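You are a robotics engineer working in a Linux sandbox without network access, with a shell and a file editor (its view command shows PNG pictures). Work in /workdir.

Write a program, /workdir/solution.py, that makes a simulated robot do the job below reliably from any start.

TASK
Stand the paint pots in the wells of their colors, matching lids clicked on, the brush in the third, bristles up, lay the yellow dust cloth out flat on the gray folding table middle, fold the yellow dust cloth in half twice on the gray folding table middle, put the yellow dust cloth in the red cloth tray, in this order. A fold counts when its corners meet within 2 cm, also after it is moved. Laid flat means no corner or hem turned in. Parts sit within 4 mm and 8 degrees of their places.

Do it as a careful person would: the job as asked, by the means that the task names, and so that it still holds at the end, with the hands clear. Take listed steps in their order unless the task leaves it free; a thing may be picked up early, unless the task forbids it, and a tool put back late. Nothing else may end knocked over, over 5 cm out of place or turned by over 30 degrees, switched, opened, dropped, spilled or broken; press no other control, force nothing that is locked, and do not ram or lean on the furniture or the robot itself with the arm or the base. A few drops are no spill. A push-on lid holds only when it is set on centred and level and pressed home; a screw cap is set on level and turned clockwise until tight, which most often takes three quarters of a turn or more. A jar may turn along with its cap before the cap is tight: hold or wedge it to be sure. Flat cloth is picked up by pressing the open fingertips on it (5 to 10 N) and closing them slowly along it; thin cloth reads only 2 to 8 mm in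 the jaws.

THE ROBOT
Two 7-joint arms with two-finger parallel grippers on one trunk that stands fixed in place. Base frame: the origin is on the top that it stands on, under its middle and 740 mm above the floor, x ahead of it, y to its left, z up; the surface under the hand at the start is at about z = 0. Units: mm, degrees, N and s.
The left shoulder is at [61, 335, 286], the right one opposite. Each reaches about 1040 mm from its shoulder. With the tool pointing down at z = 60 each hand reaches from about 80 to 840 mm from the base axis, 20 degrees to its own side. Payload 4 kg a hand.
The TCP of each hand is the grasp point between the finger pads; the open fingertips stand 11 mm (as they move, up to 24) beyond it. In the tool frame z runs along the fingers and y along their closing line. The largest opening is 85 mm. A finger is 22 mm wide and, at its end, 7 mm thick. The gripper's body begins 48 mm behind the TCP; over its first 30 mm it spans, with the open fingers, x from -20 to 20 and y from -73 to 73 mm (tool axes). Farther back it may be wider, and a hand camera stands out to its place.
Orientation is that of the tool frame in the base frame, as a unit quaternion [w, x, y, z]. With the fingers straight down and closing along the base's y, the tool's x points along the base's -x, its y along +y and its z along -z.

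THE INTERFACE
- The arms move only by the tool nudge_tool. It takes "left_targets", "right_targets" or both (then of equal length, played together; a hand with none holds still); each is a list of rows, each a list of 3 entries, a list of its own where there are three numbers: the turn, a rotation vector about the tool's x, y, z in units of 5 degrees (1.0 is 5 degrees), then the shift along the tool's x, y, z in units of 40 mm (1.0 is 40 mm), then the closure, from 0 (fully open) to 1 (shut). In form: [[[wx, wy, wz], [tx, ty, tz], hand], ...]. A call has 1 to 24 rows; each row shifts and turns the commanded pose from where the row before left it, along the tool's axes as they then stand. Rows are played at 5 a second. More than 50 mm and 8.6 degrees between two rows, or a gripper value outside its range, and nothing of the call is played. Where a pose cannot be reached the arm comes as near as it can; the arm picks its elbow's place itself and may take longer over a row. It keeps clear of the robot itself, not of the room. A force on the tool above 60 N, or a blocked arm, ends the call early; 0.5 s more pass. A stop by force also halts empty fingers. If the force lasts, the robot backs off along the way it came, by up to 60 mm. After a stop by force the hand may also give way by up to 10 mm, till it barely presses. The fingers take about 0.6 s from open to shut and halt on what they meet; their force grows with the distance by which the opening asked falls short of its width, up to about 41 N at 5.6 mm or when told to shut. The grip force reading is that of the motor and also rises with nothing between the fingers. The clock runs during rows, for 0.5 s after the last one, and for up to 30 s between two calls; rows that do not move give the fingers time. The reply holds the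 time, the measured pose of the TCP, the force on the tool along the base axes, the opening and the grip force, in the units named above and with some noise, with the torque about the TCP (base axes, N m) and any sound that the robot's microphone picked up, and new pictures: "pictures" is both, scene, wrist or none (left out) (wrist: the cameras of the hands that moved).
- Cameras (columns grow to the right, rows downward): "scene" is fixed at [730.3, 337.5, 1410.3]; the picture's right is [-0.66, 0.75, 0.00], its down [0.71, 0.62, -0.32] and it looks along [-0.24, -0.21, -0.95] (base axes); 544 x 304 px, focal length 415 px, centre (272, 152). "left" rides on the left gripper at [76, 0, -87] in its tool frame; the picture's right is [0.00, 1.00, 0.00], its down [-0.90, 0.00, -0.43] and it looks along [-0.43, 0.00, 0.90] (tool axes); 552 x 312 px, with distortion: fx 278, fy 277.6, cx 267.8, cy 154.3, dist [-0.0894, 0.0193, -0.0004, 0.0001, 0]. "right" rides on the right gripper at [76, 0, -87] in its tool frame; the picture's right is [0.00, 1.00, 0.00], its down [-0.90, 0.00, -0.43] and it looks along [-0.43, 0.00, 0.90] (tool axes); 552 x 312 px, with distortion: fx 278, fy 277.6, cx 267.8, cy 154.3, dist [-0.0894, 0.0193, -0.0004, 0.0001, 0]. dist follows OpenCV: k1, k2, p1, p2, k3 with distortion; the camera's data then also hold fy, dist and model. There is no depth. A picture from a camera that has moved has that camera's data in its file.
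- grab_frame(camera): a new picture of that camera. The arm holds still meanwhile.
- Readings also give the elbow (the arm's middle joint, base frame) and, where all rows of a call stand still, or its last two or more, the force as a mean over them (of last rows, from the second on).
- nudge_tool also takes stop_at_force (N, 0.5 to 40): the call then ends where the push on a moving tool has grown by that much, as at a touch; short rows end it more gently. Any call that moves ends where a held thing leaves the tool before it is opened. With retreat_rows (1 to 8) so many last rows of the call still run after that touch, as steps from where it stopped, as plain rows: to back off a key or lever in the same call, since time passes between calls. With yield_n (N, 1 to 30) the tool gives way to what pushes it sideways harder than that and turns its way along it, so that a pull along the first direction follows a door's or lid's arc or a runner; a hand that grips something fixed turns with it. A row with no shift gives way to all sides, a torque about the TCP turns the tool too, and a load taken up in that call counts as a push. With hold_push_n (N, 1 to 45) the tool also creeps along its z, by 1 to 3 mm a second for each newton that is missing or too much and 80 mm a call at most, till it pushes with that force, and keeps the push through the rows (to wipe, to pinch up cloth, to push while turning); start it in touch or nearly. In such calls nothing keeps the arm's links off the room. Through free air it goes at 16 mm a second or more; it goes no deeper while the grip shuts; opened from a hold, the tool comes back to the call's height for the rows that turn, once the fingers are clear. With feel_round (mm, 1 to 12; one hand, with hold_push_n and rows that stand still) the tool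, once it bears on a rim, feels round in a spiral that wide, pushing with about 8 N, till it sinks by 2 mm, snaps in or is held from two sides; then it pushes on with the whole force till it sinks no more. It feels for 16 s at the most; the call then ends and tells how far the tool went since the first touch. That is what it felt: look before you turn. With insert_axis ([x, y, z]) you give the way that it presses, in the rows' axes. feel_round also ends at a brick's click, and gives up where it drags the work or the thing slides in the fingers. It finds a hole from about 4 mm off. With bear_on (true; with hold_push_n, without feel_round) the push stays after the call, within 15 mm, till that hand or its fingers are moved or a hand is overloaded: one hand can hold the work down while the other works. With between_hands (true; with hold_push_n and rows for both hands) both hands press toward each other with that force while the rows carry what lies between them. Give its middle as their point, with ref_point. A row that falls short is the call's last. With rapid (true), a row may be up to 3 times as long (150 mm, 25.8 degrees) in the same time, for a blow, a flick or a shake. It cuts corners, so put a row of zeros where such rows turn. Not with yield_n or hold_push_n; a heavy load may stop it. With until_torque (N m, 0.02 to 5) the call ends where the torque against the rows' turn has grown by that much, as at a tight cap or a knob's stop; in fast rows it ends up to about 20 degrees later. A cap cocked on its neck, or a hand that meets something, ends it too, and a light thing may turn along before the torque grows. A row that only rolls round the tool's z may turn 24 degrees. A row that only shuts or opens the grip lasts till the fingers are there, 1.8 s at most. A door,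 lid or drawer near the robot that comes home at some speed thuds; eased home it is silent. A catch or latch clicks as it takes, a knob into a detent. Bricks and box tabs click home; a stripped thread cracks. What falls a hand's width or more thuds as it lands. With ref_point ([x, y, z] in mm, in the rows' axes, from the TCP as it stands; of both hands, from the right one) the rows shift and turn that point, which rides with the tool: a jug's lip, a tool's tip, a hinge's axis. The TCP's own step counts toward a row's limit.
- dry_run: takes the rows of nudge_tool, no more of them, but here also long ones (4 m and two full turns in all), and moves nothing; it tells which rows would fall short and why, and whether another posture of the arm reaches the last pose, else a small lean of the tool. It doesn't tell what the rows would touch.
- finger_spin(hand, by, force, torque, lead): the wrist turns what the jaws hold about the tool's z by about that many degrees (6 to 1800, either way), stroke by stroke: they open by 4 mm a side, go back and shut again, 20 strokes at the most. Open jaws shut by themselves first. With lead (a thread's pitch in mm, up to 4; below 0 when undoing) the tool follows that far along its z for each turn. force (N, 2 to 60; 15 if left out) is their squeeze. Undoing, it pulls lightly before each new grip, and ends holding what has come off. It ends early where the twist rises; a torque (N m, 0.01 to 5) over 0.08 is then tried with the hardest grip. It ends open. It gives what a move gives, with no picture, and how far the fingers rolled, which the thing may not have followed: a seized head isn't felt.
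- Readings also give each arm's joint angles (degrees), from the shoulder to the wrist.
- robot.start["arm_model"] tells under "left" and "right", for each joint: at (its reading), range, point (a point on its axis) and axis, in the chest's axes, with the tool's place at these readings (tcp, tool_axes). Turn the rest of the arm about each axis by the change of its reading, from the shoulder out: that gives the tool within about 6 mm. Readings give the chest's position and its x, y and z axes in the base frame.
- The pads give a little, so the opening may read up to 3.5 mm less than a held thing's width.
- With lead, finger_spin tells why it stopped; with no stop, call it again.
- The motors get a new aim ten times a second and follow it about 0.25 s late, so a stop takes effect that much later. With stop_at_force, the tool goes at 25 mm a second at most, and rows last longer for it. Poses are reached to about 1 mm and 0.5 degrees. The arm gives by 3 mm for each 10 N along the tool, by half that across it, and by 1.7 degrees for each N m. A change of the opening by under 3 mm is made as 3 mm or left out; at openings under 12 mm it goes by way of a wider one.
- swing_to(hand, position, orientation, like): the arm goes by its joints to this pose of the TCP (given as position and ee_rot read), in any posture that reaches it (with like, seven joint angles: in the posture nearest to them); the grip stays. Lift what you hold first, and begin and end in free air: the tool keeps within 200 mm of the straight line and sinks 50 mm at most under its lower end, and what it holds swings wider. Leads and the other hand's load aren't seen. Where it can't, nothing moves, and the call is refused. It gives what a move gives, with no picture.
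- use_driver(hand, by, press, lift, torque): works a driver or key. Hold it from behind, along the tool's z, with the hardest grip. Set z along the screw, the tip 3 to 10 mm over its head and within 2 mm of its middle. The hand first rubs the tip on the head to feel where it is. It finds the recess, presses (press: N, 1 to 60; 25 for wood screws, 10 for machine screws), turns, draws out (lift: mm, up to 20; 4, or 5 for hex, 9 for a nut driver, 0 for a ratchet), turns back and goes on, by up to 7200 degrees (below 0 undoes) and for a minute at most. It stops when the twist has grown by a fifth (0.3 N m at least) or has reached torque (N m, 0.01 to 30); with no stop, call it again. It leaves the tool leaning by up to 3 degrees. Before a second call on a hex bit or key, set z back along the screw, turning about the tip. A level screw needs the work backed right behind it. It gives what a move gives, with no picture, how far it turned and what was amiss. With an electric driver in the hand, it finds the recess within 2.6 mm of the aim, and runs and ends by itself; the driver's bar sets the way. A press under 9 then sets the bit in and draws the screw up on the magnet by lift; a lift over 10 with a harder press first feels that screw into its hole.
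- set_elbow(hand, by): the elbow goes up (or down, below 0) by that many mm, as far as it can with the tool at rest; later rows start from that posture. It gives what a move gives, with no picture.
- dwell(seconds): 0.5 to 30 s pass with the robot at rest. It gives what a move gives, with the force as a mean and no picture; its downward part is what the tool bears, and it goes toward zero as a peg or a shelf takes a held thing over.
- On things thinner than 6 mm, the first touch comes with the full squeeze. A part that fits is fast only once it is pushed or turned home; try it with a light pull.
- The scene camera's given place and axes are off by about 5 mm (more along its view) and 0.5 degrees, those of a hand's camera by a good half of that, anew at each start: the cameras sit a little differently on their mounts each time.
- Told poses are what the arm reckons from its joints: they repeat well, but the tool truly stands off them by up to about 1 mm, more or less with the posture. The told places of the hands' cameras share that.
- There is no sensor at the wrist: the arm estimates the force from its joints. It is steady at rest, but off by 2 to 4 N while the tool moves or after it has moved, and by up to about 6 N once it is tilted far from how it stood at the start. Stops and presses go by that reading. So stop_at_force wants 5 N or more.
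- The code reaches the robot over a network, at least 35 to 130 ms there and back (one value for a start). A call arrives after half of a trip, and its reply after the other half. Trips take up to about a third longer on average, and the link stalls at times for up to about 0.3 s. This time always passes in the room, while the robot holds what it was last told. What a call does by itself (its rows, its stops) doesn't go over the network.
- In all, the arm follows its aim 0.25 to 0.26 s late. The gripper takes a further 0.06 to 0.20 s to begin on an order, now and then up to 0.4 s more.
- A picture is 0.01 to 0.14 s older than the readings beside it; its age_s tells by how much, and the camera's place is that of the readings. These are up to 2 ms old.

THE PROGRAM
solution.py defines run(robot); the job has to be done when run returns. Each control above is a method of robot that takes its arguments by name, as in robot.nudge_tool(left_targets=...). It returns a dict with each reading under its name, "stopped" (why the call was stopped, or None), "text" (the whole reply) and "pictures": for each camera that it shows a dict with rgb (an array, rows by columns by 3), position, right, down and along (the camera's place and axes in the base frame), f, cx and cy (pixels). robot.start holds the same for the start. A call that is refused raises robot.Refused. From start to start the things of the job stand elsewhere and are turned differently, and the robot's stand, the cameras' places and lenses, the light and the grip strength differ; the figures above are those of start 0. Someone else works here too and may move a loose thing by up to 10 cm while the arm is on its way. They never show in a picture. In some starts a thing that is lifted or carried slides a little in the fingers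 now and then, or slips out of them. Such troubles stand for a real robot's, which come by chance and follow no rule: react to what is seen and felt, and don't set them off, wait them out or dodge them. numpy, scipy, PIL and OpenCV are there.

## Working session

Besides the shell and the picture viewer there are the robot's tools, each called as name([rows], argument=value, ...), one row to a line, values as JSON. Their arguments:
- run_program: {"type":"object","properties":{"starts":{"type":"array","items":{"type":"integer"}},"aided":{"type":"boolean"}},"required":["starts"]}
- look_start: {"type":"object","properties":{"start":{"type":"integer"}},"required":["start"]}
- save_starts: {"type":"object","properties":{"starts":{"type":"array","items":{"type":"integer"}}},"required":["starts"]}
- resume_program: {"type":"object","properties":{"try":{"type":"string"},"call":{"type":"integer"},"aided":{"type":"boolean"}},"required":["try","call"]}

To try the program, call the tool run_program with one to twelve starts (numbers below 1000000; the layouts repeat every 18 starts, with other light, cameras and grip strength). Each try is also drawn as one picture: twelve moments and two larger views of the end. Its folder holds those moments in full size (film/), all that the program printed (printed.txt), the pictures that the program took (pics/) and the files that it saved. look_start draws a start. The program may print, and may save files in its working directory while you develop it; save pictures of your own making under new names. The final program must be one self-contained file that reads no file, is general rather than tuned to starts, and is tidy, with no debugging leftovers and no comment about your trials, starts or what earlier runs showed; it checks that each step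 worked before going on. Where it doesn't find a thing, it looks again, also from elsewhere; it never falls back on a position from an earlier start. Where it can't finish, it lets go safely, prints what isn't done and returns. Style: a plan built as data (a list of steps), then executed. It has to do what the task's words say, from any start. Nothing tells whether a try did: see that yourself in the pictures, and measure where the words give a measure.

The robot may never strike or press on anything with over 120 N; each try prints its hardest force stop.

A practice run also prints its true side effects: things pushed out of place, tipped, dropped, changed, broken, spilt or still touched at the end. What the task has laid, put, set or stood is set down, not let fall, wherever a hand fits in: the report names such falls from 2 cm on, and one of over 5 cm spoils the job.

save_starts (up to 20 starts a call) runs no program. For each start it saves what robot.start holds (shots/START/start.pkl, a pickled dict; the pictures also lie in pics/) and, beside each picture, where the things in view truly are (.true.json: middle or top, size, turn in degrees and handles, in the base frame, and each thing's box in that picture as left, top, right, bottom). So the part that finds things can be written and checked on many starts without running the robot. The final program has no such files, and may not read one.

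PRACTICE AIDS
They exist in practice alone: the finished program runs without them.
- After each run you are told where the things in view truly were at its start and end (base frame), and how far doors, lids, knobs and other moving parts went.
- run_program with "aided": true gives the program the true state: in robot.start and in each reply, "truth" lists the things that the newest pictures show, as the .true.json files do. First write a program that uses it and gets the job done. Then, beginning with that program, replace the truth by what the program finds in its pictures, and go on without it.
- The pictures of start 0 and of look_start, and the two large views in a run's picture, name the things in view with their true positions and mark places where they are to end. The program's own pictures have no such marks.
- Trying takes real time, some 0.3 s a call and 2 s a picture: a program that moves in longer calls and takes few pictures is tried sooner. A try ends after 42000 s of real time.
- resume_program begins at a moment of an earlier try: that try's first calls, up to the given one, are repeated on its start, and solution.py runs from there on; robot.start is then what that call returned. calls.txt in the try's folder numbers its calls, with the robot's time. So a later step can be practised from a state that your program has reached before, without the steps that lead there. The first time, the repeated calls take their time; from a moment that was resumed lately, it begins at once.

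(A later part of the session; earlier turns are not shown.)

```bash
cd /workdir && cat src/a_core.py src/i_main.py src/dev.py src/dev2.py src/x12.py
```

```text
import contextlib
import dataclasses
import functools
import itertools
import math
import re

import cv2
import numpy as np
from scipy import ndimage, optimize
from scipy.spatial.transform import Rotation

FULL_OPEN = 85.0
CAMERA_TILT = 25.5
CAMERA_PLACE = np.array([76.0, 0.0, -87.0])
WRIST_TO_TCP = 309.5
GIVE = 0.3                      # mm that the arm gives along the tool for each newton


class Trouble(Exception):
    """A step cannot go on as planned."""


# ---------------------------------------------------------------- geometry
# A hand's pose is seven numbers: x, y, z of the TCP, the heading of the tool's x (the camera's side),
# the lean of the fingers toward the base's x and y, in degrees, and the opening.

def unit(v):
    v = np.asarray(v, float)
    return v / max(np.linalg.norm(v), 1e-9)


def apart(a, b):
    return float(np.linalg.norm(np.asarray(a)[:2] - np.asarray(b)[:2]))


def heading(degrees):
    return np.array([math.cos(math.radians(degrees)), math.sin(math.radians(degrees))])


def bearing(v):
    return math.degrees(math.atan2(v[1], v[0]))


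def wrap(degrees, period=360.0):
    return (degrees + period / 2) % period - period / 2


def across(v):
    return np.array([-v[1], v[0]])


def spun(v, degrees):
    """Vectors in the plane, turned anticlockwise."""
    c, s = heading(degrees)
    return np.asarray(v, float) @ np.array([[c, s], [-s, c]])


def pose(xy, z, yaw, lean=(0.0, 0.0), opening=FULL_OPEN):
    return np.array([xy[0], xy[1], z, yaw, lean[0], lean[1], opening], float)


def axes_of(p):
    """The tool's axes, as columns, for one pose or an array of poses."""
    flat = np.radians(np.reshape(p, (-1, 7))[:, 3:6])
    zero = np.zeros(len(flat))
    c, s = np.cos(flat[:, 0]), np.sin(flat[:, 0])
    upright = np.stack([c, s, zero, s, -c, zero, zero, zero, zero - 1], 1).reshape(-1, 3, 3)
    lean = Rotation.from_rotvec(np.c_[flat[:, 2], -flat[:, 1], zero]).as_matrix()
    return (lean @ upright).reshape(np.shape(p)[:-1] + (3, 3))


def pose_of(position, axes, near_yaw, opening):
    z = axes[:, 2]
    lean = unit(z[:2]) * math.degrees(math.acos(np.clip(-z[2], -1, 1)))
    upright = Rotation.from_rotvec([-lean[1], lean[0], 0.0], degrees=True).as_matrix() @ axes
    return pose(position, position[2], near_yaw + wrap(bearing(upright[:, 0]) - near_yaw), lean, opening)


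def moved(p, dxy=(0.0, 0.0), dz=0.0, opening=None):
    p = p + np.array([dxy[0], dxy[1], dz, 0, 0, 0, 0.0])
    if opening is not None:
        p[6] = opening
    return p


def tip_reach(opening):
    """How far the fingertips stand beyond the TCP at this opening."""
    return 24.0 - 0.935 * (56.94 - np.sqrt(57.15 ** 2 - (opening / 2 - 4.9) ** 2))


def tip_pose(xy, z, yaw, lean=(0.0, 0.0), opening=0.0):
    """The pose that puts the middle between the fingertips at this place."""
    return by_tips(pose(xy, z, yaw, lean, opening))


def by_tips(poses):
    """Poses given by the place of the fingertips, as poses of the TCP."""
    poses = np.array(poses)
    poses[..., :3] -= axes_of(poses)[..., 2] * tip_reach(poses[..., 6, None])
    return poses


def tip_of(p):
    return p[:3] + axes_of(p)[:, 2] * tip_reach(p[6])


def view_pose(xy, height, yaw, tilt=CAMERA_TILT, opening=FULL_OPEN):
    """The pose whose camera looks at this place from this height: straight down at the full tilt."""
    p = pose(np.asarray(xy)[:2] + heading(yaw) * height * math.tan(math.radians(CAMERA_TILT - tilt)),
             height, yaw, heading(yaw) * tilt, opening)
    p[:3] -= axes_of(p) @ CAMERA_PLACE
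    return p


def rows_between(a, b, step=45.0, angle=8.0):
    d = b - a
    tilt, lean = math.hypot(d[4], d[5]), max(math.hypot(a[4], a[5]), math.hypot(b[4], b[5]))
    return max(np.linalg.norm(d[:3]) / step, math.hypot(abs(d[3]) + tilt * lean / 120, tilt) / angle)


# ---------------------------------------------------------------- the arms

class Kinematics:
    """An arm's joints, worked for many postures at once."""

    def __init__(self, model, chest, chest_axes, sign):
        frame = np.array(chest_axes, float).T
        self.sign = sign
        self.rest = np.radians(model["at"])
        self.limits = np.array(model["range"], float)
        self.points = np.array(model["point"]) @ frame.T + chest
        self.axes = np.array([unit(a) for a in model["axis"]]) @ frame.T
        self.skews = np.array([np.cross(np.eye(3), a) for a in self.axes])
        self.tcp = frame @ model["tcp"] + chest
        self.tool = Rotation.from_matrix(frame @ np.array(model["tool_axes"]).T).as_matrix()
        self.foot, self.shoulder = self.points[0], self.points[1]
        self.upper = np.linalg.norm(self.points[3] - self.points[1])
        self.fore = np.linalg.norm(self.points[5] - self.points[3])

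    def forward(self, q):
        """For each posture: the TCP, the tool's axes, and each joint's point and axis."""
        rot, shift = np.tile(np.eye(3), (len(q), 1, 1)), np.zeros((len(q), 3))
        points, axes = np.empty((len(q), 7, 3)), np.empty((len(q), 7, 3))
        for i, skew in enumerate(self.skews):
            points[:, i], axes[:, i] = rot @ self.points[i] + shift, rot @ self.axes[i]
            angle = (q[:, i] - self.rest[i])[:, None, None]
            rot = rot @ (np.eye(3) + np.sin(angle) * skew + (1 - np.cos(angle)) * (skew @ skew))
            shift = points[:, i] - rot @ self.points[i]
        return rot @ self.tcp + shift, rot @ self.tool, points, axes

    def follow(self, q, poses, rounds=3):
        """The postures that the least joint motion reaches, their joints' points, and the misses in mm."""
        goal, q = axes_of(poses), q.copy()
        for left in range(rounds, -1, -1):
            tcp, tool, points, axes = self.forward(q)
            twist = np.cross(tool, goal, axis=1).sum(2) / 2
            miss = np.c_[poses[:, :3] - tcp, 200 * twist]
            size = np.linalg.norm(miss, axis=1)
            if not left or size.max() < 1:
                return q, points, size
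            jac = np.concatenate([np.cross(axes, tcp[:, None] - points), 200 * axes], 2)
            miss *= np.minimum(1, 120 / np.maximum(size, 1e-6))[:, None]
            q += (jac @ np.linalg.solve(jac.transpose(0, 2, 1) @ jac + 60 * np.eye(6), miss[..., None]))[..., 0]

    def upright(self, poses):
        """The postures with the elbow up that reach these poses."""
        z = axes_of(poses)[:, :, 2]
        arm = poses[:, :3] - WRIST_TO_TCP * z - self.shoulder
        span = np.clip(np.linalg.norm(arm, axis=1), abs(self.upper - self.fore) + 1, self.upper + self.fore - 1)
        azimuth = np.arctan2(arm[:, 1], arm[:, 0])
        lift = np.arctan2(np.hypot(arm[:, 0], arm[:, 1]), arm[:, 2]) - np.arccos(
            (self.upper ** 2 + span ** 2 - self.fore ** 2) / (2 * self.upper * span))
        bend = np.arccos((span ** 2 - self.upper ** 2 - self.fore ** 2) / (2 * self.upper * self.fore))
        pitch = np.arctan2(z[:, 0] * np.cos(azimuth) + z[:, 1] * np.sin(azimuth), z[:, 2]) % (2 * np.pi)
        roll = -self.sign * (np.radians(poses[:, 3]) - azimuth)
        q = np.c_[-self.sign * azimuth, lift, 0 * lift, bend, 0 * lift, pitch - lift - bend, roll]
        return self.follow(q, poses, 12)[0]


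class Hand:
    """One arm: its model, its newest readings and the pose that it was last told."""

    def __init__(self, side, start):
        self.side = side
        self.sign = 1 if side == "left" else -1
        self.model = Kinematics(start["arm_model"][side], np.array(start["chest position"]), start["chest axes"],
                                self.sign)
        self.read(start)
        self.aim = moved(self.pose, opening=FULL_OPEN)

    def read(self, reply):
        def get(name):
            return np.array(reply[f"{self.side}_{name}"], float)

        w, x, y, z = get("ee_rot")
        self.joints = np.radians(get("joint angles"))
        self.force = get("wrist_force")
        self.opening = float(get("gripper_width"))
        rolled = self.joints.copy()
        rolled[[4, 6]] = 0
        axes = self.model.forward(rolled[None])[3][0]
        yaw = wrap(bearing(axes[5]) - 90) - self.sign * math.degrees(
            self.joints[6] + self.joints[4] * math.cos(self.joints[5]))
        self.pose = pose_of(get("position"), Rotation.from_quat([x, y, z, w]).as_matrix(), yaw, self.opening)

    def outward(self, xy):
        """The heading from the shoulder to this place: the middle of the wrist's range there."""
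        return bearing(np.asarray(xy)[:2] - self.model.shoulder[:2])

    def yaws(self, xy, yaw, period=180.0):
        """The headings, whole periods from this one, that lie in the wrist's range at this place."""
        middle = self.outward(xy)
        first = middle + wrap(yaw - middle, period)
        count = int(180 / period) + 1
        return [first + k * period for k in range(-count, count + 1) if abs(first + k * period - middle) < 165]


class Path:
    """Rows for one hand or both, gathered before they are played."""

    def __init__(self, *hands):
        self.hands = hands
        self.rows = {hand: [hand.aim] for hand in hands}

    def ends(self):
        return [self.rows[hand][-1] for hand in self.hands]

    def to(self, *goals, speed=220.0, rows=1):
        """Straight on to one pose for each hand, at most at this speed in mm/s."""
        count = max([rows] + [math.ceil(rows_between(a, b, speed / 5) - 1e-6) for a, b in zip(self.ends(), goals)])
        for hand, start, goal in zip(self.hands, self.ends(), goals):
            self.rows[hand] += [start + (goal - start) * i / count for i in range(1, count + 1)]
        return self

    def through(self, keys, speed=220.0):
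        """On through a list of poses for each hand, without halting at them."""
        keys = np.array([np.vstack([start, way]) for start, way in zip(self.ends(), keys)])
        legs = [max(rows_between(a, b, speed / 5) for a, b in zip(keys[:, i], keys[:, i + 1])) + 1e-6
                for i in range(keys.shape[1] - 1)]
        marks = np.r_[0, np.cumsum(legs)]
        times = np.linspace(0, marks[-1], math.ceil(marks[-1]) + 1)[1:]
        for hand, way in zip(self.hands, keys):
            self.rows[hand] += list(np.array([np.interp(times, marks, column) for column in way.T]).T)
        return self

    def up(self, dz, **how):
        return self.to(*[moved(p, dz=dz) for p in self.ends()], **how)

    def grip(self, opening, rows=1):
        return self.to(*[moved(p, opening=opening) for p in self.ends()], rows=rows)

    def wait(self, rows):
        return self.to(*self.ends(), rows=rows)


# ---------------------------------------------------------------- the job

@dataclasses.dataclass
class Step:
    """A step of the job. Where it fails, the job goes on from the step that is named, or else from the next one."""
    words: str
    action: object
    back_to: str = None
    vital: bool = False


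def make_plan(scene):
    parts, cloth = PartHandler(scene), ClothWork(scene)
    flat = "lay the cloth out flat"
    return [Step("find the things", scene.survey, "find the things", vital=True),
            *[Step(words, functools.partial(parts.fit_in, name)) for words, name in (
                ("stand the cream pot in its well", "cream pot"), ("stand the green pot in its well", "green pot"),
                ("click the cream lid on", "cream lid"), ("click the green lid on", "green lid"),
                ("stand the brush in the third well", "brush"))],
            Step(flat, cloth.lay_flat, flat, vital=True),
            Step("fold the cloth in half", cloth.fold_once, flat, vital=True),
            Step("press the crease", cloth.press_crease, flat, vital=True),
            Step("fold the cloth in half again", cloth.fold_again, flat, vital=True),
            Step("put the cloth in the tray", cloth.stow, flat, vital=True)]


def clear_away(body):
    """Lowers whatever the hands still hold, lets go and takes them up out of the way."""
    for hand in body.hands:
        with contextlib.suppress(Trouble, body.robot.Refused):
            if hand.aim[6] < 5 and hand.opening > 0.8:
                body.play(Path(hand).up(min(-1, 20 - tip_of(hand.aim)[2]), speed=25), stop_at_force=8)
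            if hand.aim[6] < 40 or tip_of(hand.aim)[2] < SAFE_HEIGHT:
                body.play(Path(hand).grip(max(44, hand.aim[6]), 3).up(max(1, SAFE_HEIGHT - tip_of(hand.aim)[2])))


def execute(plan, body, repeats=7):
    """Goes through the plan; gives the steps that are not done."""
    index, undone = 0, []
    while index < len(plan):
        step = plan[index]
        try:
            step.action()
        except (Trouble, body.robot.Refused) as trouble:
            print(f"{step.words}: {trouble}")
            clear_away(body)
            if step.back_to and repeats:
                index, repeats = [other.words for other in plan].index(step.back_to), repeats - 1
                continue
            if step.vital:
                return undone + plan[index:]
            undone.append(step)
        index += 1
    return undone


def run(robot):
    body = Body(robot)
    undone = execute(make_plan(Scene(body)), body)
    clear_away(body)
    print("not done: " + "; ".join(step.words for step in undone) if undone else "all done")

# ---------------------------------------------------------------- DEV
import pickle, time, os, sys, traceback
np.set_printoptions(precision=1, suppress=True, linewidth=200)
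_play, _swing = Body.play, Body.swing
START = int(os.getcwd().split('start')[-1].split('_')[0]) if 'start' in os.getcwd().split('/')[-1] else -1
def log(*a):
    with open('log.txt', 'a') as f: _print(*a, file=f)
_print = print
def print(*a):
    log('PRINT', *a); _print(*a)
def _state(self, h, want):
    log('    ', h.side[0], ' '.join(f'{v:.1f}' for v in h.pose), '| err', ' '.join(f'{v:.1f}' for v in (h.pose - want)[:4]), '| F', ' '.join(f'{v:.1f}' for v in h.force), '| q', *np.degrees(h.joints).round().astype(int))
def _text(self):
    extra = [l for l in self.reply['text'].split('\n') if not l.startswith(('left', 'right', 'chest', 'clock', 'stopped', 'stops so'))]
    if extra: log('     TEXT', extra)
def _who(n=2):
    f, names = sys._getframe(n), []
    while f and len(names) < 3: names.append(f.f_code.co_name); f = f.f_back
    return '<'.join(names)
def _logged(self, path, **o):
    t = time.time(); want = dict(zip(path.hands, path.ends()))
    r = _play(self, path, **o)
    log(f"[{self.reply['clock']:.1f}] {_who()} rows {len(path.rows[path.hands[0]])-1} real {time.time()-t:.0f} {o or ''} {(r or '')[:110]}")
    for h in path.hands: _state(self, h, want[h])
    _text(self)
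    return r
def _swung(self, hand, goal):
    t = time.time(); r = _swing(self, hand, goal)
    log(f"[{self.reply['clock']:.1f}] SWING real {time.time()-t:.0f} {r or ''}"); _state(self, hand, goal); _text(self)
    return r
_arrived = Body.arrived
def _elbowed(self, goals):
    q = {h: h.joints.copy() for h in goals}; t = self.reply['clock']; r = _arrived(self, goals)
    if t != self.reply['clock'] or not r: log(f"[{self.reply['clock']:.1f}] ELBOW", '' if r else 'ASTRAY', *[f'{h.side} {np.degrees(q[h]).round()} -> {np.degrees(h.joints).round()}' for h in goals])
    return r
Body.play, Body.swing, Body.arrived = _logged, _swung, _elbowed
SHOTS = []
class Spy:
    """keeps every picture with the truth beside it"""
    def __init__(self, robot): self.r = robot; self.scene = None; self.tag = ''
    def __getattr__(self, n): return getattr(self.r, n)
    def grab_frame(self, camera):
        r = self.r.grab_frame(camera=camera); T = {t['name']: t for t in r.get('truth', [])}; sc = self.scene
        sh = dict(n=len(SHOTS), tag=self.tag or _who(3), camera=camera, pic=r['pictures'][camera], truth=T, opening={h.side: h.opening for h in sc.body.hands}, poses={h.side: h.pose.copy() for h in sc.body.hands},
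                  mount=sc.mount.copy(), gray=sc.gray, pose=sc.hand.pose.copy(), clock=sc.body.reply['clock'])
        SHOTS.append(dict(truth=T, tag=sh['tag'])); self.tag = ''
        with open('shots.pk', 'ab') as f: pickle.dump(sh, f)
        c = T.get('yellow dust cloth')
        log('SHOT', sh['n'], sh['tag'], *(('CLOTH', np.array(c['own_corners']).astype(int).tolist(), 'open', c['lies_open'], 'top', c['top_z']) if c else ()))
        return r
def spied(robot):
    spy = Spy(robot); init = Scene.__init__
    def __init__(self, body): init(self, body); spy.scene = self
    Scene.__init__ = __init__
    return spy
def last(name):
    return next((s['truth'][name] for s in SHOTS[::-1] if name in s['truth']), None)
class Cap(BaseException): pass
_run, _take = run, Body.take
def _capped(self, reply):
    r = _take(self, reply)
    if reply['clock'] > CAP: raise Cap()
    return r
Body.take = _capped
LAY = {}
def cloth_line(tag):
    c = SHOTS[-1]['truth'].get('yellow dust cloth')
    if not c: return f'{tag} no truth'
    C = np.array(c['own_corners']); d = lambda i, j: int(round(np.linalg.norm(C[i] - C[j])))
    D = {f'{i}{j}': d(i, j) for i, j in ((0, 3), (1, 2), (0, 1), (2, 3), (0, 2), (1, 3))}
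    if max(D.values()) < 90:
        ds = f'SPREAD {max(D.values())}'
        if len(LAY.get('order', ())) == 4:
            R = C[LAY['order']]; C = R; ds += f" T{LAY['top']}"
            if 'frame' in LAY: X = ((R[:, :2] - R[1, :2]) @ LAY['frame']).round().astype(int); ds += f' OB,IT,OT-IB {X[[0, 2, 3]].tolist()}'.replace(', ', ',')
    else: ds = ' '.join(f'{k}:{v}' for k, v in D.items() if (v < 70 or min(D.values()) >= 70) and (c['lies_open'] < .8 or k not in ('02', '13')))
    return f"{tag} n{len(SHOTS) - 1} open {c['lies_open']} top {c['top_z']:.0f} z {str(C[:, 2].astype(int).tolist()).replace(' ', '')} {ds}"
def watch(cls, name, shoot=None, show=None, before=None):
    f = getattr(cls, name)
    def g(self, *a, **k):
        if before: before(self, *a)
        r = f(self, *a, **k)
        cams = shoot(self, *a) if shoot else ()
        for cam in cams:
            self.body.robot.tag = name; self.body.robot.grab_frame(camera=cam)
        log('EV', round(self.body.reply['clock']), name, show(self, r, *a) if show else '', cloth_line('|') if cams or name == 'see' else '')
        return r
    setattr(cls, name, g)
def _sheet(self, s, *a):
    size = CLOTH if s.area > 60000 or a[0] > 400 else HALF if s.area > 34000 else QUARTER; l = s.flaws(size).round().astype(int); q = s.quad(); L = np.linalg.norm(np.roll(q, -1, 0) - q, axis=1).round().astype(int).tolist()
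    return f"{'' if s.whole else 'PART '}{L} worst {l[2]}".replace(', ', ',')
def _at(grips):
    c = last('yellow dust cloth'); C = np.array(c['own_corners'])[:, :2] if c else np.zeros((4, 2))
    return ' '.join(f'{np.argmin(d)}@{d.min():.0f}' for g in grips for d in [np.linalg.norm(C - g.xy, axis=1)])
def _before(self, fl, force, *more):
    h = fl.hold; c = last('yellow dust cloth'); LAY['at'] = _at(h.grips) if isinstance(h, Lay) else ''
    if not isinstance(h, Lay) and c:
        C = np.array(c['own_corners'])[:, :2]; k = fl.part(0)[0]; u = heading(fl.course - (k[5, 3] - k[0, 3])); back = [i for i in range(4) if (C[i] - C.mean(0)) @ u < 0]
        if force == 8: LAY['top'] = back
        else:
            top = LAY['top']; LAY['order'] = [i for t, b in ((1, 0), (0, 0), (0, 1), (1, 1)) for i in range(4) if (i in top) == t and (i in back) == b]
            u = heading(fl.course); toward = unit(tip_of(fl.part(0)[1][-1])[:2] - tip_of(k[-1])[:2]); LAY['frame'] = np.c_[u, toward]
_both = lambda s, fl, *a: [h.side for h in fl.keys]
_open = lambda s, r, fl, *a: str([h.opening for h in fl.keys])
watch(ClothWork, 'see', show=_sheet)
watch(ClothHandler, 'pinch', _both, before=_before, show=lambda s, r, fl, f: f'{r} {"".join(h.side[0] for h in fl.keys)} o{fl.hold.grips[0].opening:.0f} {LAY["at"]} span {fl.hold.span:.0f} cost {fl.cost:.0f} at {fl.shape.mean(0).round().astype(int)} c{fl.course:.0f}')
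watch(ClothHandler, 'gather', _both, before=_before, show=lambda s, r, fl, f: f'{r} {"".join(h.side[0] for h in fl.keys)} o{fl.hold.grips[0].opening} cost {fl.cost:.0f} at {fl.shape.mean(0).round().astype(int)} c{fl.course:.0f}')
def _mark(self, tag):
    for h in self.body.hands: self.body.robot.tag = tag; self.body.robot.grab_frame(camera=h.side)
ClothHandler.mark = _mark
watch(ClothHandler, 'glide', lambda s, fl: _both(s, fl)[:1], show=_open)
watch(ClothHandler, 'put_back')
watch(ClothHandler, 'pat')
watch(ClothHandler, 'drag', before=lambda *a: LAY.pop('frame', 0))
_out = Body.play_out
def _outed(self, path):
    r = _out(self, path); who = _who(2)
    if who.startswith('stow'):
        for h in path.hands: self.robot.tag = 'in ' + who.split('<')[0]; self.robot.grab_frame(camera=h.side)
        log('EV', who.split('<')[0], [h.opening for h in path.hands], 'LEFT' if r else '', cloth_line('|'))
    elif r: log('EV left the tool', who)
    return r
Body.play_out = _outed
def run(robot):
    vary(LIST.index(START) if START in LIST else 0)
    try: _run(spied(robot))
    except Cap: log('EV CAP'); _print('CAP')
    except Exception: log('CRASH', traceback.format_exc()); _print('CRASH')
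LIST = [36, 39, 40, 41, 42, 43, 44, 47, 49, 51, 52, 46]
CAP = 340
def vary(V):
    ClothWork.GATHER = ((85, 16, 16), (85, 23, 16), (54, 16, 16))[V % 3]
    log('VARIANT', ClothWork.GATHER)
_plan = make_plan
def make_plan(scene):
    plan = _plan(scene)
    return plan[:1] + plan[6:]
```

```bash
cd /workdir && cat src/b_plan.py src/f_sheet.py
```

```text
# ---------------------------------------------------------------- rehearsing a motion

FORBIDDEN = 100.0               # the cost from which a way is not gone
SAFE_HEIGHT = 130.0             # fingertips this high pass over all that stands on the table
SWING_HEIGHT = 180.0            # and from this height they do so in a swing, which may sink

# Balls that cover the hand, in the tool's axes: x, y when shut, y gained for each mm of opening, z, radius.
FINGER_BALLS = np.array([(x, s * y, s * 0.5, z, r) for s in (-1, 1) for x, y, z, r in (
    (-6, 3, -5, 5), (6, 3, -5, 5), (-5, 5, -18, 7), (5, 5, -18, 7), (0, 9, -32, 11), (0, 16, -48, 15))])
PALM_BALLS = np.array([(0, -41, -0.14, -68, 22), (0, 41, 0.14, -68, 22), (0, 0, 0, -75, 28), (0, 0, 0, -115, 44),
                       (0, 0, 0, -160, 46), (0, 0, 0, -210, 46), (0, 0, 0, -260, 48), (0, 0, 0, -310, 54),
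                       (78, 0, 0, -97, 33), (45, 0, 0, -120, 30)])
HAND_BALLS = np.vstack([FINGER_BALLS, PALM_BALLS])
COLUMN_HEIGHTS = np.arange(30.0, 300, 50)
BALL_RADII = np.r_[HAND_BALLS[:, 4], [48.0] * 4, [54.0] * 6, [52.0] * len(COLUMN_HEIGHTS)]
OUTER = slice(0, len(HAND_BALLS))
COARSE = np.r_[4, 10, len(FINGER_BALLS):len(BALL_RADII)]
COARSE_RADII = BALL_RADII[COARSE] + np.r_[18, 18, [0] * (len(COARSE) - 2)]
# The robot's own middle: its foot, the plate on it, the mast and the head.
TRUNK_BALLS = np.array([(0, 0, 15, 54), (45, 0, 98, 36), (0, 0, 98, 40), (-50, 0, 98, 40), (-100, 0, 98, 45)]
                       + [(-0.27 * z, 0, 100 + z, 32) for z in range(40, 800, 45)] + [(-220, 0, 950, 130)], float)


def hand_balls(poses):
    opening = poses[..., 6, None]
    z = HAND_BALLS[:, 3] + (np.arange(len(HAND_BALLS)) < len(FINGER_BALLS)) * tip_reach(opening)
    local = np.stack([HAND_BALLS[:, 0] + 0 * z, HAND_BALLS[:, 1] + HAND_BALLS[:, 2] * opening, z], -1)
    return poses[..., None, :3] + local @ np.swapaxes(axes_of(poses), -1, -2)


def arm_balls(model, poses, points):
    shoulder, elbow, wrist = (points[..., i, None, :] for i in (1, 3, 5))
    column = np.c_[np.tile(model.foot[:2], (len(COLUMN_HEIGHTS), 1)), COLUMN_HEIGHTS]
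    return np.concatenate([hand_balls(poses),
                           wrist + (elbow - wrist) * np.linspace(0.2, 0.8, 4)[:, None],
                           elbow + (shoulder - elbow) * np.linspace(0, 0.85, 6)[:, None],
                           np.broadcast_to(column, poses.shape[:-1] + column.shape)], -2)


def gap_between(a, a_radii, b, b_radii):
    """The least gap between two sets of balls, over all leading axes."""
    square = (a ** 2).sum(-1)[..., :, None] + (b ** 2).sum(-1)[..., None, :] - 2 * a @ np.swapaxes(b, -1, -2)
    return (np.sqrt(np.maximum(square, 0)) - a_radii[:, None] - b_radii).min((-1, -2))


def block(a, b, radius, height):
    """Something that stands on the table: a line in the plane, a radius round it, and its height."""
    return np.array([a[0], a[1], b[0], b[1], radius, height], float)


def table_top(left_edge):
    return block((-1e4, left_edge - 1e5), (1e4, left_edge - 1e5), 1e5, 0)


def plan_gap(xy, blocks):
    """How far each point lies from each block's outline, seen from above."""
    start, line = blocks[:, :2], blocks[:, 2:4] - blocks[:, :2]
    offset = np.asarray(xy)[..., None, :2] - start
    along = np.clip((offset * line).sum(-1) / np.maximum((line ** 2).sum(-1), 1e-9), 0, 1)
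    return np.linalg.norm(offset - along[..., None] * line, axis=-1) - blocks[:, 4]


def block_gap(balls, radii, blocks):
    if not len(blocks):
        return np.full(balls.shape[:-2], 1e3)
    blocks = np.array(blocks)
    side, above = plan_gap(balls, blocks), balls[..., 2, None] - blocks[:, 5]
    gap = np.hypot(np.maximum(side, 0), np.maximum(above, 0)) + np.minimum(np.maximum(side, above), 0)
    return (gap - radii[:, None]).min((-1, -2))


def squeeze(margin, hard, easy):
    """A cost that is nothing with an easy margin, 1 at the hard limit and forbidding beyond it."""
    short = np.maximum(easy - margin, 0) / (easy - hard)
    return np.where(margin < hard, FORBIDDEN * short, short ** 2)


LEANS = np.array([[(x, y) for y in range(-40, 41, 8)] for x in range(-32, 33, 8)], float)


def lean_strains(hand, tips, leans):
    """How hard it comes to the arm to have its fingertips at each place with each of that place's leans."""
    angle = np.radians(np.linalg.norm(leans, axis=-1, keepdims=True))
    back = np.concatenate([-np.radians(leans) * np.sinc(angle / np.pi), np.cos(angle)], -1)
    arm = tips[:, None, None] + back * (WRIST_TO_TCP + 24) - hand.model.shoulder
    span, aside = np.linalg.norm(arm, axis=-1), np.linalg.norm(arm[..., :2], axis=-1)
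    trunk = gap_between(tips[:, None, None, None] + back[..., None, :] * np.array([[110.0], [220.0], [330.0]]),
                        np.full(3, 52.0), TRUNK_BALLS[:9, :3], TRUNK_BALLS[:9, 3])
    return sum((np.maximum(short, 0) / scale) ** 2 for short, scale in (
        (280 - span, 14), (span - 695, 14), (190 - aside, 40), (35 - trunk, 12), (angle[..., 0] - 0.72, 0.03)))


def easy_leans(tips, wishes):
    """For each hand and place of its fingertips, a lean near the wished one that keeps the arm at ease.

    Hands that are near each other splay apart, and lean alike along the line between them."""
    first, last = (tips[hand][:, :2] for hand in (list(tips)[0], list(tips)[-1]))
    span = np.linalg.norm(last - first, axis=1)[:, None, None, None]
    line = np.where(span > 1, (last - first)[:, None, None] / np.maximum(span, 1), [1.0, 0.0])
    grid = LEANS[..., :1] * line + LEANS[..., 1:] * line[..., ::-1] * [-1, 1]
    costs, splays = {}, {}
    for hand, side in zip(tips, (1, -1)):
        splays[hand] = line * side * np.clip((160 - span) / 6, 0, 12) * (span > 1)
        costs[hand] = lean_strains(hand, tips[hand], grid + splays[hand]) \
            + ((grid - wishes[:, None, None]) ** 2).sum(-1) / 15 ** 2
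    shared = sum(cost.min(2, keepdims=True) for cost in costs.values())
    leans = {}
    for hand, cost in costs.items():
        cost = np.where(span[..., 0] < 200, cost - cost.min(2, keepdims=True) + shared, cost)
        weight = np.exp(-4 * (cost - cost.min((1, 2), keepdims=True)))[..., None]
        leans[hand] = (weight * grid).sum((1, 2)) / weight.sum((1, 2)) + splays[hand][:, 0, 0]
    return leans


class Rehearsal:
    """Ways that one hand might go, each a list of key poses, tried on the arm's model."""

    def __init__(self, hand, ways, blocks, from_here=False, steps=3, leaving=False):
        self.ways = np.array(ways)
        model = hand.model
        share = np.arange(1, steps + 1)[:, None] / steps
        legs = self.ways[:, :-1, None] + np.diff(self.ways, axis=1)[:, :, None] * share
        poses = np.concatenate([self.ways[:, :1], legs.reshape(len(ways), -1, 7)], 1)
        q = np.tile(hand.joints, (len(ways), 1)) if from_here else model.upright(poses[:, 0])
        joints, points, misses = [], [], []
        poses = poses[:, int(leaving):]
        for i in range(poses.shape[1]):
            q, at, miss = model.follow(q, poses[:, i], 6)
            joints.append(q), points.append(at), misses.append(miss)
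        self.joints = np.degrees(np.stack(joints, 1))
        balls = arm_balls(model, poses, np.stack(points, 1))
        self.balls = balls[:, :, COARSE]
        room = np.minimum(self.joints - model.limits[:, 0], model.limits[:, 1] - self.joints).min(1)
        own = len(BALL_RADII) - len(COLUMN_HEIGHTS) - 1
        self.parts = {
            "reach": squeeze(-np.max(misses, 0), -6.0, -2.0),
            "joints": squeeze(room, np.array([8, 8, 8, 2.5, 8, 3, 7]), np.array([40, 30, 60, 14, 50, 15, 35])).sum(1),
            "trunk": squeeze(gap_between(self.balls, COARSE_RADII, TRUNK_BALLS[:, :3], TRUNK_BALLS[:, 3]).min(1), 8, 35),
            "column": squeeze(gap_between(balls[:, :, OUTER], BALL_RADII[OUTER], balls[:, :, own:],
                                          BALL_RADII[own:]).min(1), 15, 45),
            "things": 3 * squeeze(block_gap(balls[:, :, OUTER], BALL_RADII[OUTER], blocks[1:]).min(1), 1.5, 14),
            "table": squeeze(block_gap(balls[:, :, len(FINGER_BALLS):own], BALL_RADII[len(FINGER_BALLS):own],
                                       blocks[:1]).min(1), 6, 20)}
        self.cost = sum(self.parts.values())

    def clear_of(self, balls):
        return squeeze(gap_between(self.balls, COARSE_RADII, balls, COARSE_RADII).min(1), 10, 45)


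class Body:
    """The robot's controls."""

    def __init__(self, robot):
        self.robot = robot
        self.left, self.right = self.hands = [Hand(side, robot.start) for side in ("left", "right")]
        self.reply = robot.start
        self.heard, self.row_reached = "", 0
        self.table = table_top(1e4)
        self.things = lambda: []

    def blocks(self):
        """The table's top and then all that stands on it."""
        return [self.table] + self.things()

    def other(self, hand):
        return self.right if hand is self.left else self.left

    def take(self, reply):
        self.reply = reply
        self.heard += reply["text"]
        for hand in self.hands:
            hand.read(reply)
        return reply["stopped"]

    @staticmethod
    def row(a, b):
        axes = axes_of(a)
        spin = Rotation.from_matrix(axes.T @ axes_of(b)).as_rotvec(degrees=True) / 5
        return [spin.tolist(), (axes.T @ (b[:3] - a[:3]) / 40).tolist(), float(np.clip(1 - b[6] / FULL_OPEN, 0, 1))]

    def play(self, path, **options):
        """Plays a path; tells why it stopped early, or None."""
        count = len(path.rows[path.hands[0]]) - 1
        for first in range(0, count, 24):
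            rows = {hand: path.rows[hand][first:first + 25] for hand in path.hands}
            targets = {hand.side + "_targets": [self.row(a, b) for a, b in zip(poses, poses[1:])]
                       for hand, poses in rows.items()}
            stopped = self.take(self.robot.nudge_tool(**targets, **options))
            for hand, poses in rows.items():
                hand.aim = poses[-1]
                if stopped or "hold_push_n" in options or rows_between(hand.aim, hand.pose, 1.6, 1.0) > 1:
                    down = axes_of(hand.pose)[:, 2]
                    load = -float(hand.force @ down)
                    hand.aim = moved(hand.pose, opening=hand.aim[6])
                    hand.aim[:3] += down * GIVE * (load if load > 4 and not stopped else 0)
            if stopped:
                row = re.search(r"row (\d+)", stopped)
                self.row_reached = min(count, first + (int(row.group(1)) if row else 24))
                return stopped
        return None

    def play_out(self, path):
        """Plays a path to its end, also where the cloth leaves a hand on the way; tells whether it did leave."""
        stopped, left = self.play(path), False
        while stopped:
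            if "left the tool" not in stopped:
                raise Trouble(f"the way is barred: {stopped}")
            rest = [path.rows[hand][self.row_reached:] for hand in path.hands]
            path, left = Path(*path.hands).through(rest, 130), True
            stopped = self.play(path)
        return left

    def rate(self, ways):
        """The cost of each way. Both hands go the ways of the same number together; a hand with none rests."""
        trials = [Rehearsal(hand, ways.get(hand, [[self.rest_pose(hand)]]), self.blocks()) for hand in self.hands]
        return trials[0].cost + trials[1].cost + 2 * trials[0].clear_of(trials[1].balls)

    def polish(self, ways, stiffness, rounds=5, count=36):
        """Searches at random for leans that make these ways easier; the fingertips keep their places.

        For each key, the stiffness is the cost of ten degrees; the first key keeps its lean. Gives the cost and the ways."""
        random = np.random.default_rng(0)
        tips = {hand: np.array([np.r_[tip_of(p), p[3:]] for p in way]) for hand, way in ways.items()}
        places = np.linspace(0, 4, len(stiffness))[:, None]
        blend = np.maximum(0, 1 - abs(places - np.arange(1, 5)))
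        blend[1:, 0] = np.maximum(blend[1:, 0], places[1:, 0] < 1)
        best, spread = np.zeros((len(ways), 4, 2)), 9.0
        for _ in range(rounds):
            shape = (count,) + best.shape
            draws = best + spread * (random.normal(size=shape) * 0.6 + random.normal(size=(count, 1, 4, 2)) * 0.7) \
                * (random.random((count, 1, 4, 1)) < 0.7)
            draws[0] = best
            offsets = np.zeros((count, len(ways), len(stiffness), 7))
            offsets[..., 4:6] = blend @ draws
            tried = {hand: by_tips(keys + offsets[:, i]) for i, (hand, keys) in enumerate(tips.items())}
            costs = self.rate(tried) + ((offsets / 10) ** 2).sum((1, 3)) @ stiffness
            i = np.argmin(costs)
            best, spread = draws[i], spread * (0.9 if costs[i] > FORBIDDEN else 0.6)
        return float(costs[i]), {hand: keys[i] for hand, keys in tried.items()}

    def swing(self, hand, goal):
        """Goes by the joints to this pose, with the elbow up; tells what hindered it, or None."""
        if tip_of(hand.aim)[2] < SWING_HEIGHT - 10:
            self.play(Path(hand).up(SWING_HEIGHT - tip_of(hand.aim)[2]))
        x, y, z, w = Rotation.from_matrix(axes_of(goal)).as_quat()
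        like = np.degrees(hand.model.upright(goal[None])[0])
        try:
            stopped = self.take(self.robot.swing_to(hand=hand.side, position=goal[:3].tolist(),
                                                    orientation=[w, x, y, z], like=like.tolist()))
        except self.robot.Refused as refusal:
            return str(refusal)
        hand.aim = moved(hand.pose, opening=hand.aim[6])
        return stopped

    def rest_pose(self, hand):
        return pose((410, 450) if hand is self.left else (420, -350), 260, 5, opening=hand.aim[6])

    def routes(self, hand, goal):
        """Ways of five keys from where the hand is to the goal: at once, early or late, over the top or by the side."""
        start, rest = hand.aim, self.rest_pose(hand)
        quarters = [start + (goal - start) * i / 4 for i in range(5)]
        bow = np.outer([0, 0.8, 1, 0.8, 0], np.eye(7)[2] * 90)
        out = np.outer([0, 0.8, 1, 0.8, 0], np.r_[heading(hand.outward(quarters[2])) * 110, np.zeros(5)])
        rest[3] = quarters[2][3]
        ways = np.array([quarters, quarters + bow, quarters + out, quarters + out + bow,
                         [start, quarters[2], goal, goal, goal], [start, start, start, quarters[2], goal],
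                         [start, rest, rest, rest, goal], [start, rest, goal, goal, goal]])
        lengths = [sum(rows_between(a, b) for a, b in zip(way, way[1:])) for way in ways]
        return ways, np.array(lengths) / 25 + [0, 0.1, 0.1, 0.2, 0.3, 0.3, 0.3, 0.3]

    def best_route(self, goals):
        """The best routes of the left and the right hand to their goals, and their cost."""
        routes = [self.routes(hand, goals[hand]) for hand in self.hands]
        trials = [Rehearsal(hand, ways, self.blocks(), True, leaving=True) for hand, (ways, _) in zip(self.hands, routes)]
        left, right = (trial.cost + (trial.joints[:, -1, 2] / 60) ** 2 + extra for trial, (_, extra) in zip(trials, routes))
        gaps = gap_between(trials[0].balls[:, None], COARSE_RADII, trials[1].balls[None], COARSE_RADII)
        total = left[:, None] + right + 2 * squeeze(gaps[:, :, 1:].min(2), 8, 45)
        i, j = np.unravel_index(np.argmin(total), total.shape)
        return (routes[0][0][i], routes[1][0][j]), float(total[i, j])

    def route(self, goals):
        """The best routes to the goals, and their cost; a hand with no goal gives way if it must."""
        ways, cost = self.best_route({hand: goals.get(hand, hand.aim) for hand in self.hands})
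        if len(goals) == 1 and cost > 2:
            aside = self.best_route({hand: goals.get(hand, self.rest_pose(hand)) for hand in self.hands})
            ways, cost = min((ways, cost), (aside[0], aside[1] + 0.5), key=lambda choice: choice[1])
        return ways, cost

    def go(self, ways):
        moving = {hand: way for hand, way in zip(self.hands, ways) if np.ptp(way, axis=0).max() > 1e-6}
        return self.play(Path(*moving).through(moving.values())) if moving else None

    def draw_near(self, goals):
        """Goes a part of the way and sets the elbows right there, since they drift on long ways; tells whether it could."""
        for shares in ((1, 0.7), (0.7, 1), (0.7, 0.7), (1, 0), (0, 1), (0.4, 0.4)):
            ways, cost = self.best_route({hand: hand.aim + (goals.get(hand, hand.aim) - hand.aim) * share
                                          for hand, share in zip(self.hands, shares)})
            if cost < 8:
                stopped = self.go(ways)
                self.raise_elbows(self.hands, 6)
                return not stopped
        return False

    def travel(self, goals):
        """Takes the hands through free air to these poses."""
        low = [hand for hand in goals if tip_of(hand.aim)[2] < SAFE_HEIGHT - 25 and apart(hand.aim, goals[hand]) > 40]
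        if low:
            self.play(Path(*low).to(*[moved(hand.aim, dz=SAFE_HEIGHT - tip_of(hand.aim)[2]) for hand in low]))
        self.raise_elbows(goals, 45)
        ways, cost = self.route(goals)
        if cost >= FORBIDDEN and self.draw_near(goals):
            ways, cost = self.route(goals)
        stopped = self.go(ways) if cost < FORBIDDEN else self.swing_round(goals)
        if not stopped and not self.arrived(goals):
            stopped = self.swing_round(goals) or (None if self.arrived(goals) else "an arm fell short")
        if stopped:
            raise Trouble(f"the way is barred: {stopped}")

    def raise_elbows(self, hands, drift):
        """Brings back up the elbows that have drifted sideways by more than so many degrees."""
        for hand in hands:
            if abs(math.degrees(hand.joints[2])) > drift:
                with contextlib.suppress(self.robot.Refused):
                    self.take(self.robot.set_elbow(hand=hand.side, by=150))

    def arrived(self, goals):
        """Whether the hands are at their goals, with the arms at ease."""
        self.raise_elbows(goals, 22)
        return all(rows_between(hand.pose, goal, 9, 5) < 1 and abs(math.degrees(hand.joints[2])) < 80
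                   for hand, goal in goals.items())

    def swing_round(self, goals):
        """Reaches the goals by the joints and by way of the rest poses, where no straight route serves."""
        for hand in sorted(self.hands, key=lambda hand: -hand.sign * hand.aim[1]):
            if rows_between(hand.aim, self.rest_pose(hand)) > 0.5 or abs(math.degrees(hand.joints[2])) > 45:
                self.swing(hand, self.rest_pose(hand))
        ways, cost = self.best_route({hand: goals.get(hand, hand.aim) for hand in self.hands})
        if cost < FORBIDDEN:
            return self.go(ways)
        for hand, goal in goals.items():
            stopped = self.swing(hand, moved(goal, dz=max(0.0, SWING_HEIGHT - tip_of(goal)[2])))
            if stopped:
                return stopped
        return self.play(Path(*goals).to(*goals.values()))


# ---------------------------------------------------------------- seeing the cloth

CLOTH = np.array([333.0, 272.0])


def fit_line(points):
    """A point on the line through these points, its direction, and how far they stray from it."""
    dx, dy, x, y = cv2.fitLine(np.float32(points), cv2.DIST_HUBER, 0.7, 0.01, 0.01)[:, 0].astype(float)
    along = np.array([dx, dy]) * np.sign(np.array([dx, dy]) @ (points[-1] - points[0]))
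    return np.array([x, y]), along, float(np.std((points - (x, y)) @ across(along)))


def crossing(first, second):
    normal = across(second[1])
    return first[0] + first[1] * ((second[0] - first[0]) @ normal) / (first[1] @ normal + 1e-9)


@dataclasses.dataclass(eq=False)
class Corner:
    """A point of the outline that may be one of the cloth's corners."""
    xy: np.ndarray
    sides: tuple                # the headings in which the outline leaves it, anticlockwise and clockwise
    index: int
    trust: float


class Sheet:
    """The cloth as one picture shows it from above: its outline runs anticlockwise, a point to each mm."""

    def __init__(self, view, near, reach=330, z=2.0):
        self.grid, colours, seen = view.plan(z, near, reach, 1.0)
        self.shade = colours[..., 0]
        red, blue = colours[..., 1], colours[..., 2]
        yellow = (blue < -0.52) & (red < 0.6) & (red < -0.45 * blue) & seen
        sheen = (blue < -0.27) & (red < -0.5 * blue) & (red > 0) & (self.shade > 0) & seen
        sheen &= closed(yellow, 12) | closed(yellow | opened(sheen & ~yellow, 4), 5)
        found = blobs(opened(closed(yellow | sheen, 2), 2), 2500)
        if not found:
            raise Trouble("the cloth is not in sight")
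        self.mask = ndimage.binary_fill_holes(found[0])
        border = max(cv2.findContours(self.mask.astype(np.uint8), cv2.RETR_EXTERNAL, cv2.CHAIN_APPROX_NONE)[0], key=len)[:, 0]
        self.whole = ndimage.minimum_filter(seen, 9, mode="constant")[border[:, 1], border[:, 0]].mean() > 0.985
        points = ndimage.gaussian_filter1d(self.grid[border[:, 1], border[:, 0]], 1.5, axis=0, mode="wrap")
        points = points[::int(np.sign(cv2.contourArea(np.float32(points), True)))]
        run = np.r_[0, np.cumsum(np.linalg.norm(np.diff(points, axis=0), axis=1))]
        self.outline = np.array([np.interp(np.arange(run[-1]), run, column) for column in points.T]).T
        self.area, self.centre = float(self.mask.sum()), self.grid[self.mask].mean(0)

    def stretch(self, first, last):
        return self.outline.take(np.arange(first, last), 0, mode="wrap")

    def quad(self):
        """The four-sided figure that fits the outline; its first side is a long one."""
        box = rectangle(*box_round(self.outline))[::-1]
        box = np.roll(box, int(apart(box[0], box[1]) < apart(box[1], box[2])), 0)
        lines = []
        for a, b in zip(box, np.roll(box, -1, 0)):
            along, depth = ((self.outline - a) @ np.c_[unit(b - a), across(unit(b - a))]).T
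            mine = (depth < 45) & (along > 14) & (along < apart(a, b) - 14)
            lines.append(fit_line(self.outline[mine][np.argsort(along[mine])]) if mine.sum() > 20 else (a, unit(b - a)))
        return np.array([crossing(lines[i - 1], lines[i]) for i in range(4)])

    def flaws(self, size):
        """How far the outline is from a rectangle of this size, in mm: in its length, its width, and at its worst point."""
        quad = self.quad()
        lengths = np.linalg.norm(np.roll(quad, -1, 0) - quad, axis=1)
        sides = np.array([block(a, b, 0, 0) for a, b in zip(quad, np.roll(quad, 1, 0))])
        cut = np.linalg.norm(self.outline[:, None] - quad, axis=2).min(0)
        return np.r_[abs(lengths.reshape(2, 2) - size).max(0), max(cut.max() - 2, plan_gap(self.outline, sides).min(1).max())]

    def fits(self, size, *limits):
        return bool(np.all(self.flaws(size) < limits))

    @property
    def folded(self):
        """Whether it is small and square like a cloth that is folded."""
        return self.area < 0.6 * np.prod(CLOTH) and self.area > 0.88 * np.prod(box_round(self.outline)[2:])

    def roughness(self, region):
        """The steepest changes of shade within a region, in per cent for each mm."""
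        slopes = np.hypot(*np.gradient(cv2.GaussianBlur(self.shade, (0, 0), 1.8)))
        return 100 * float(np.percentile(slopes[region], 97)) if region.any() else math.inf

    def inside(self, margin):
        return cv2.distanceTransform(self.mask.astype(np.uint8), cv2.DIST_L2, 3) > margin

    def corners(self):
        """The outline's points that look most like a corner lying flat: sharp, square, straight-sided and smooth."""
        before, after = (np.roll(self.outline, step, 0) - self.outline for step in (14, -14))
        angles = np.degrees(np.arctan2(after[:, 0] * before[:, 1] - after[:, 1] * before[:, 0], (after * before).sum(1))) % 360
        inside, corners = self.inside(4), []
        for i in np.flatnonzero((angles == ndimage.minimum_filter1d(angles, 41, mode="wrap")) & (angles < 135)):
            first, second = fit_line(self.stretch(i - 30, i - 4)), fit_line(self.stretch(i + 5, i + 31))
            angle = 180 - wrap(bearing(second[1]) - bearing(first[1]))
            blunt = min(apart(crossing(first, second), self.outline[i]), 8.0)
            inward = bearing(second[1] - first[1])
            rough = self.roughness(inside & (np.linalg.norm(self.grid - self.outline[i], axis=2) < 42))
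            doubt = ((angle - 90) / 22) ** 2 + (max(0.0, blunt - 2) / 2.5) ** 2 + ((first[2] + second[2]) / 1.2) ** 2 \
                + min(3.0, (rough / 2.5) ** 2)
            corners.append(Corner(self.outline[i] - heading(inward) * min(blunt, 2.5),
                                  (bearing(second[1]), bearing(-first[1])), i, math.exp(-doubt / 2)))
        return sorted(corners, key=lambda corner: -corner.trust)

    def hem_end(self, index, trust, last):
        """A plain point of the outline, to stand in for the first or the last corner of a hem."""
        along = bearing(fit_line(self.stretch(index - 15, index + 16))[1]) + 90 * last
        return Corner(self.outline[index % len(self.outline)], (along, along + 90), index, trust)

    def hems(self):
        """Stretches of the outline that may each be one hem: how likely that is, its two ends, and its true length."""
        corners, round_it, hems = self.corners()[:6], len(self.outline), []
        pairs = list(itertools.permutations(corners, 2))
        for corner, (length, trust) in itertools.product(corners[:3], ((220, 0.04), (190, 0.02), (160, 0.008))):
            pairs += [(corner, self.hem_end(corner.index + length, trust, True)),
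                      (self.hem_end(corner.index - length, trust, False), corner)]
        before, after = (np.roll(self.outline, step, 0) for step in (40, -40))
        chords = (after - before) / np.linalg.norm(after - before, axis=1, keepdims=True)
        dents = ((self.outline - before) * chords[:, ::-1] * [-1, 1]).sum(1)
        for a, b in pairs:
            gap, length = apart(a.xy, b.xy), (b.index - a.index) % round_it
            if gap < 110 or length > 420:
                continue
            side = CLOTH[int(length < 305)]
            dent = max(0.0, dents.take(np.arange(a.index + 25, a.index + length - 25), mode="wrap").max() - 3)
            between = max([0.0] + [corner.trust for corner in corners if 20 < (corner.index - a.index) % round_it < length - 20])
            worth = math.sqrt(max(a.trust, 0.005) * max(b.trust, 0.005)) * min(1.0, length / 200) ** 2 \
                + 0.3 * math.exp(-((gap - side) / 16) ** 2) * (length < gap * 1.04 and a in corners and b in corners)
            worth *= (1.0 if side == CLOTH[1] else 0.6 * math.exp(-(max(0, length - 345) / 30) ** 2)) \
                / (1 + (dent / 9) ** 2) / (1 + (between / 0.25) ** 2)
            hems.append((worth, a, b, side if min(a.trust, b.trust) > 0.1 and length > 160 else min(side, length)))
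        return hems
```

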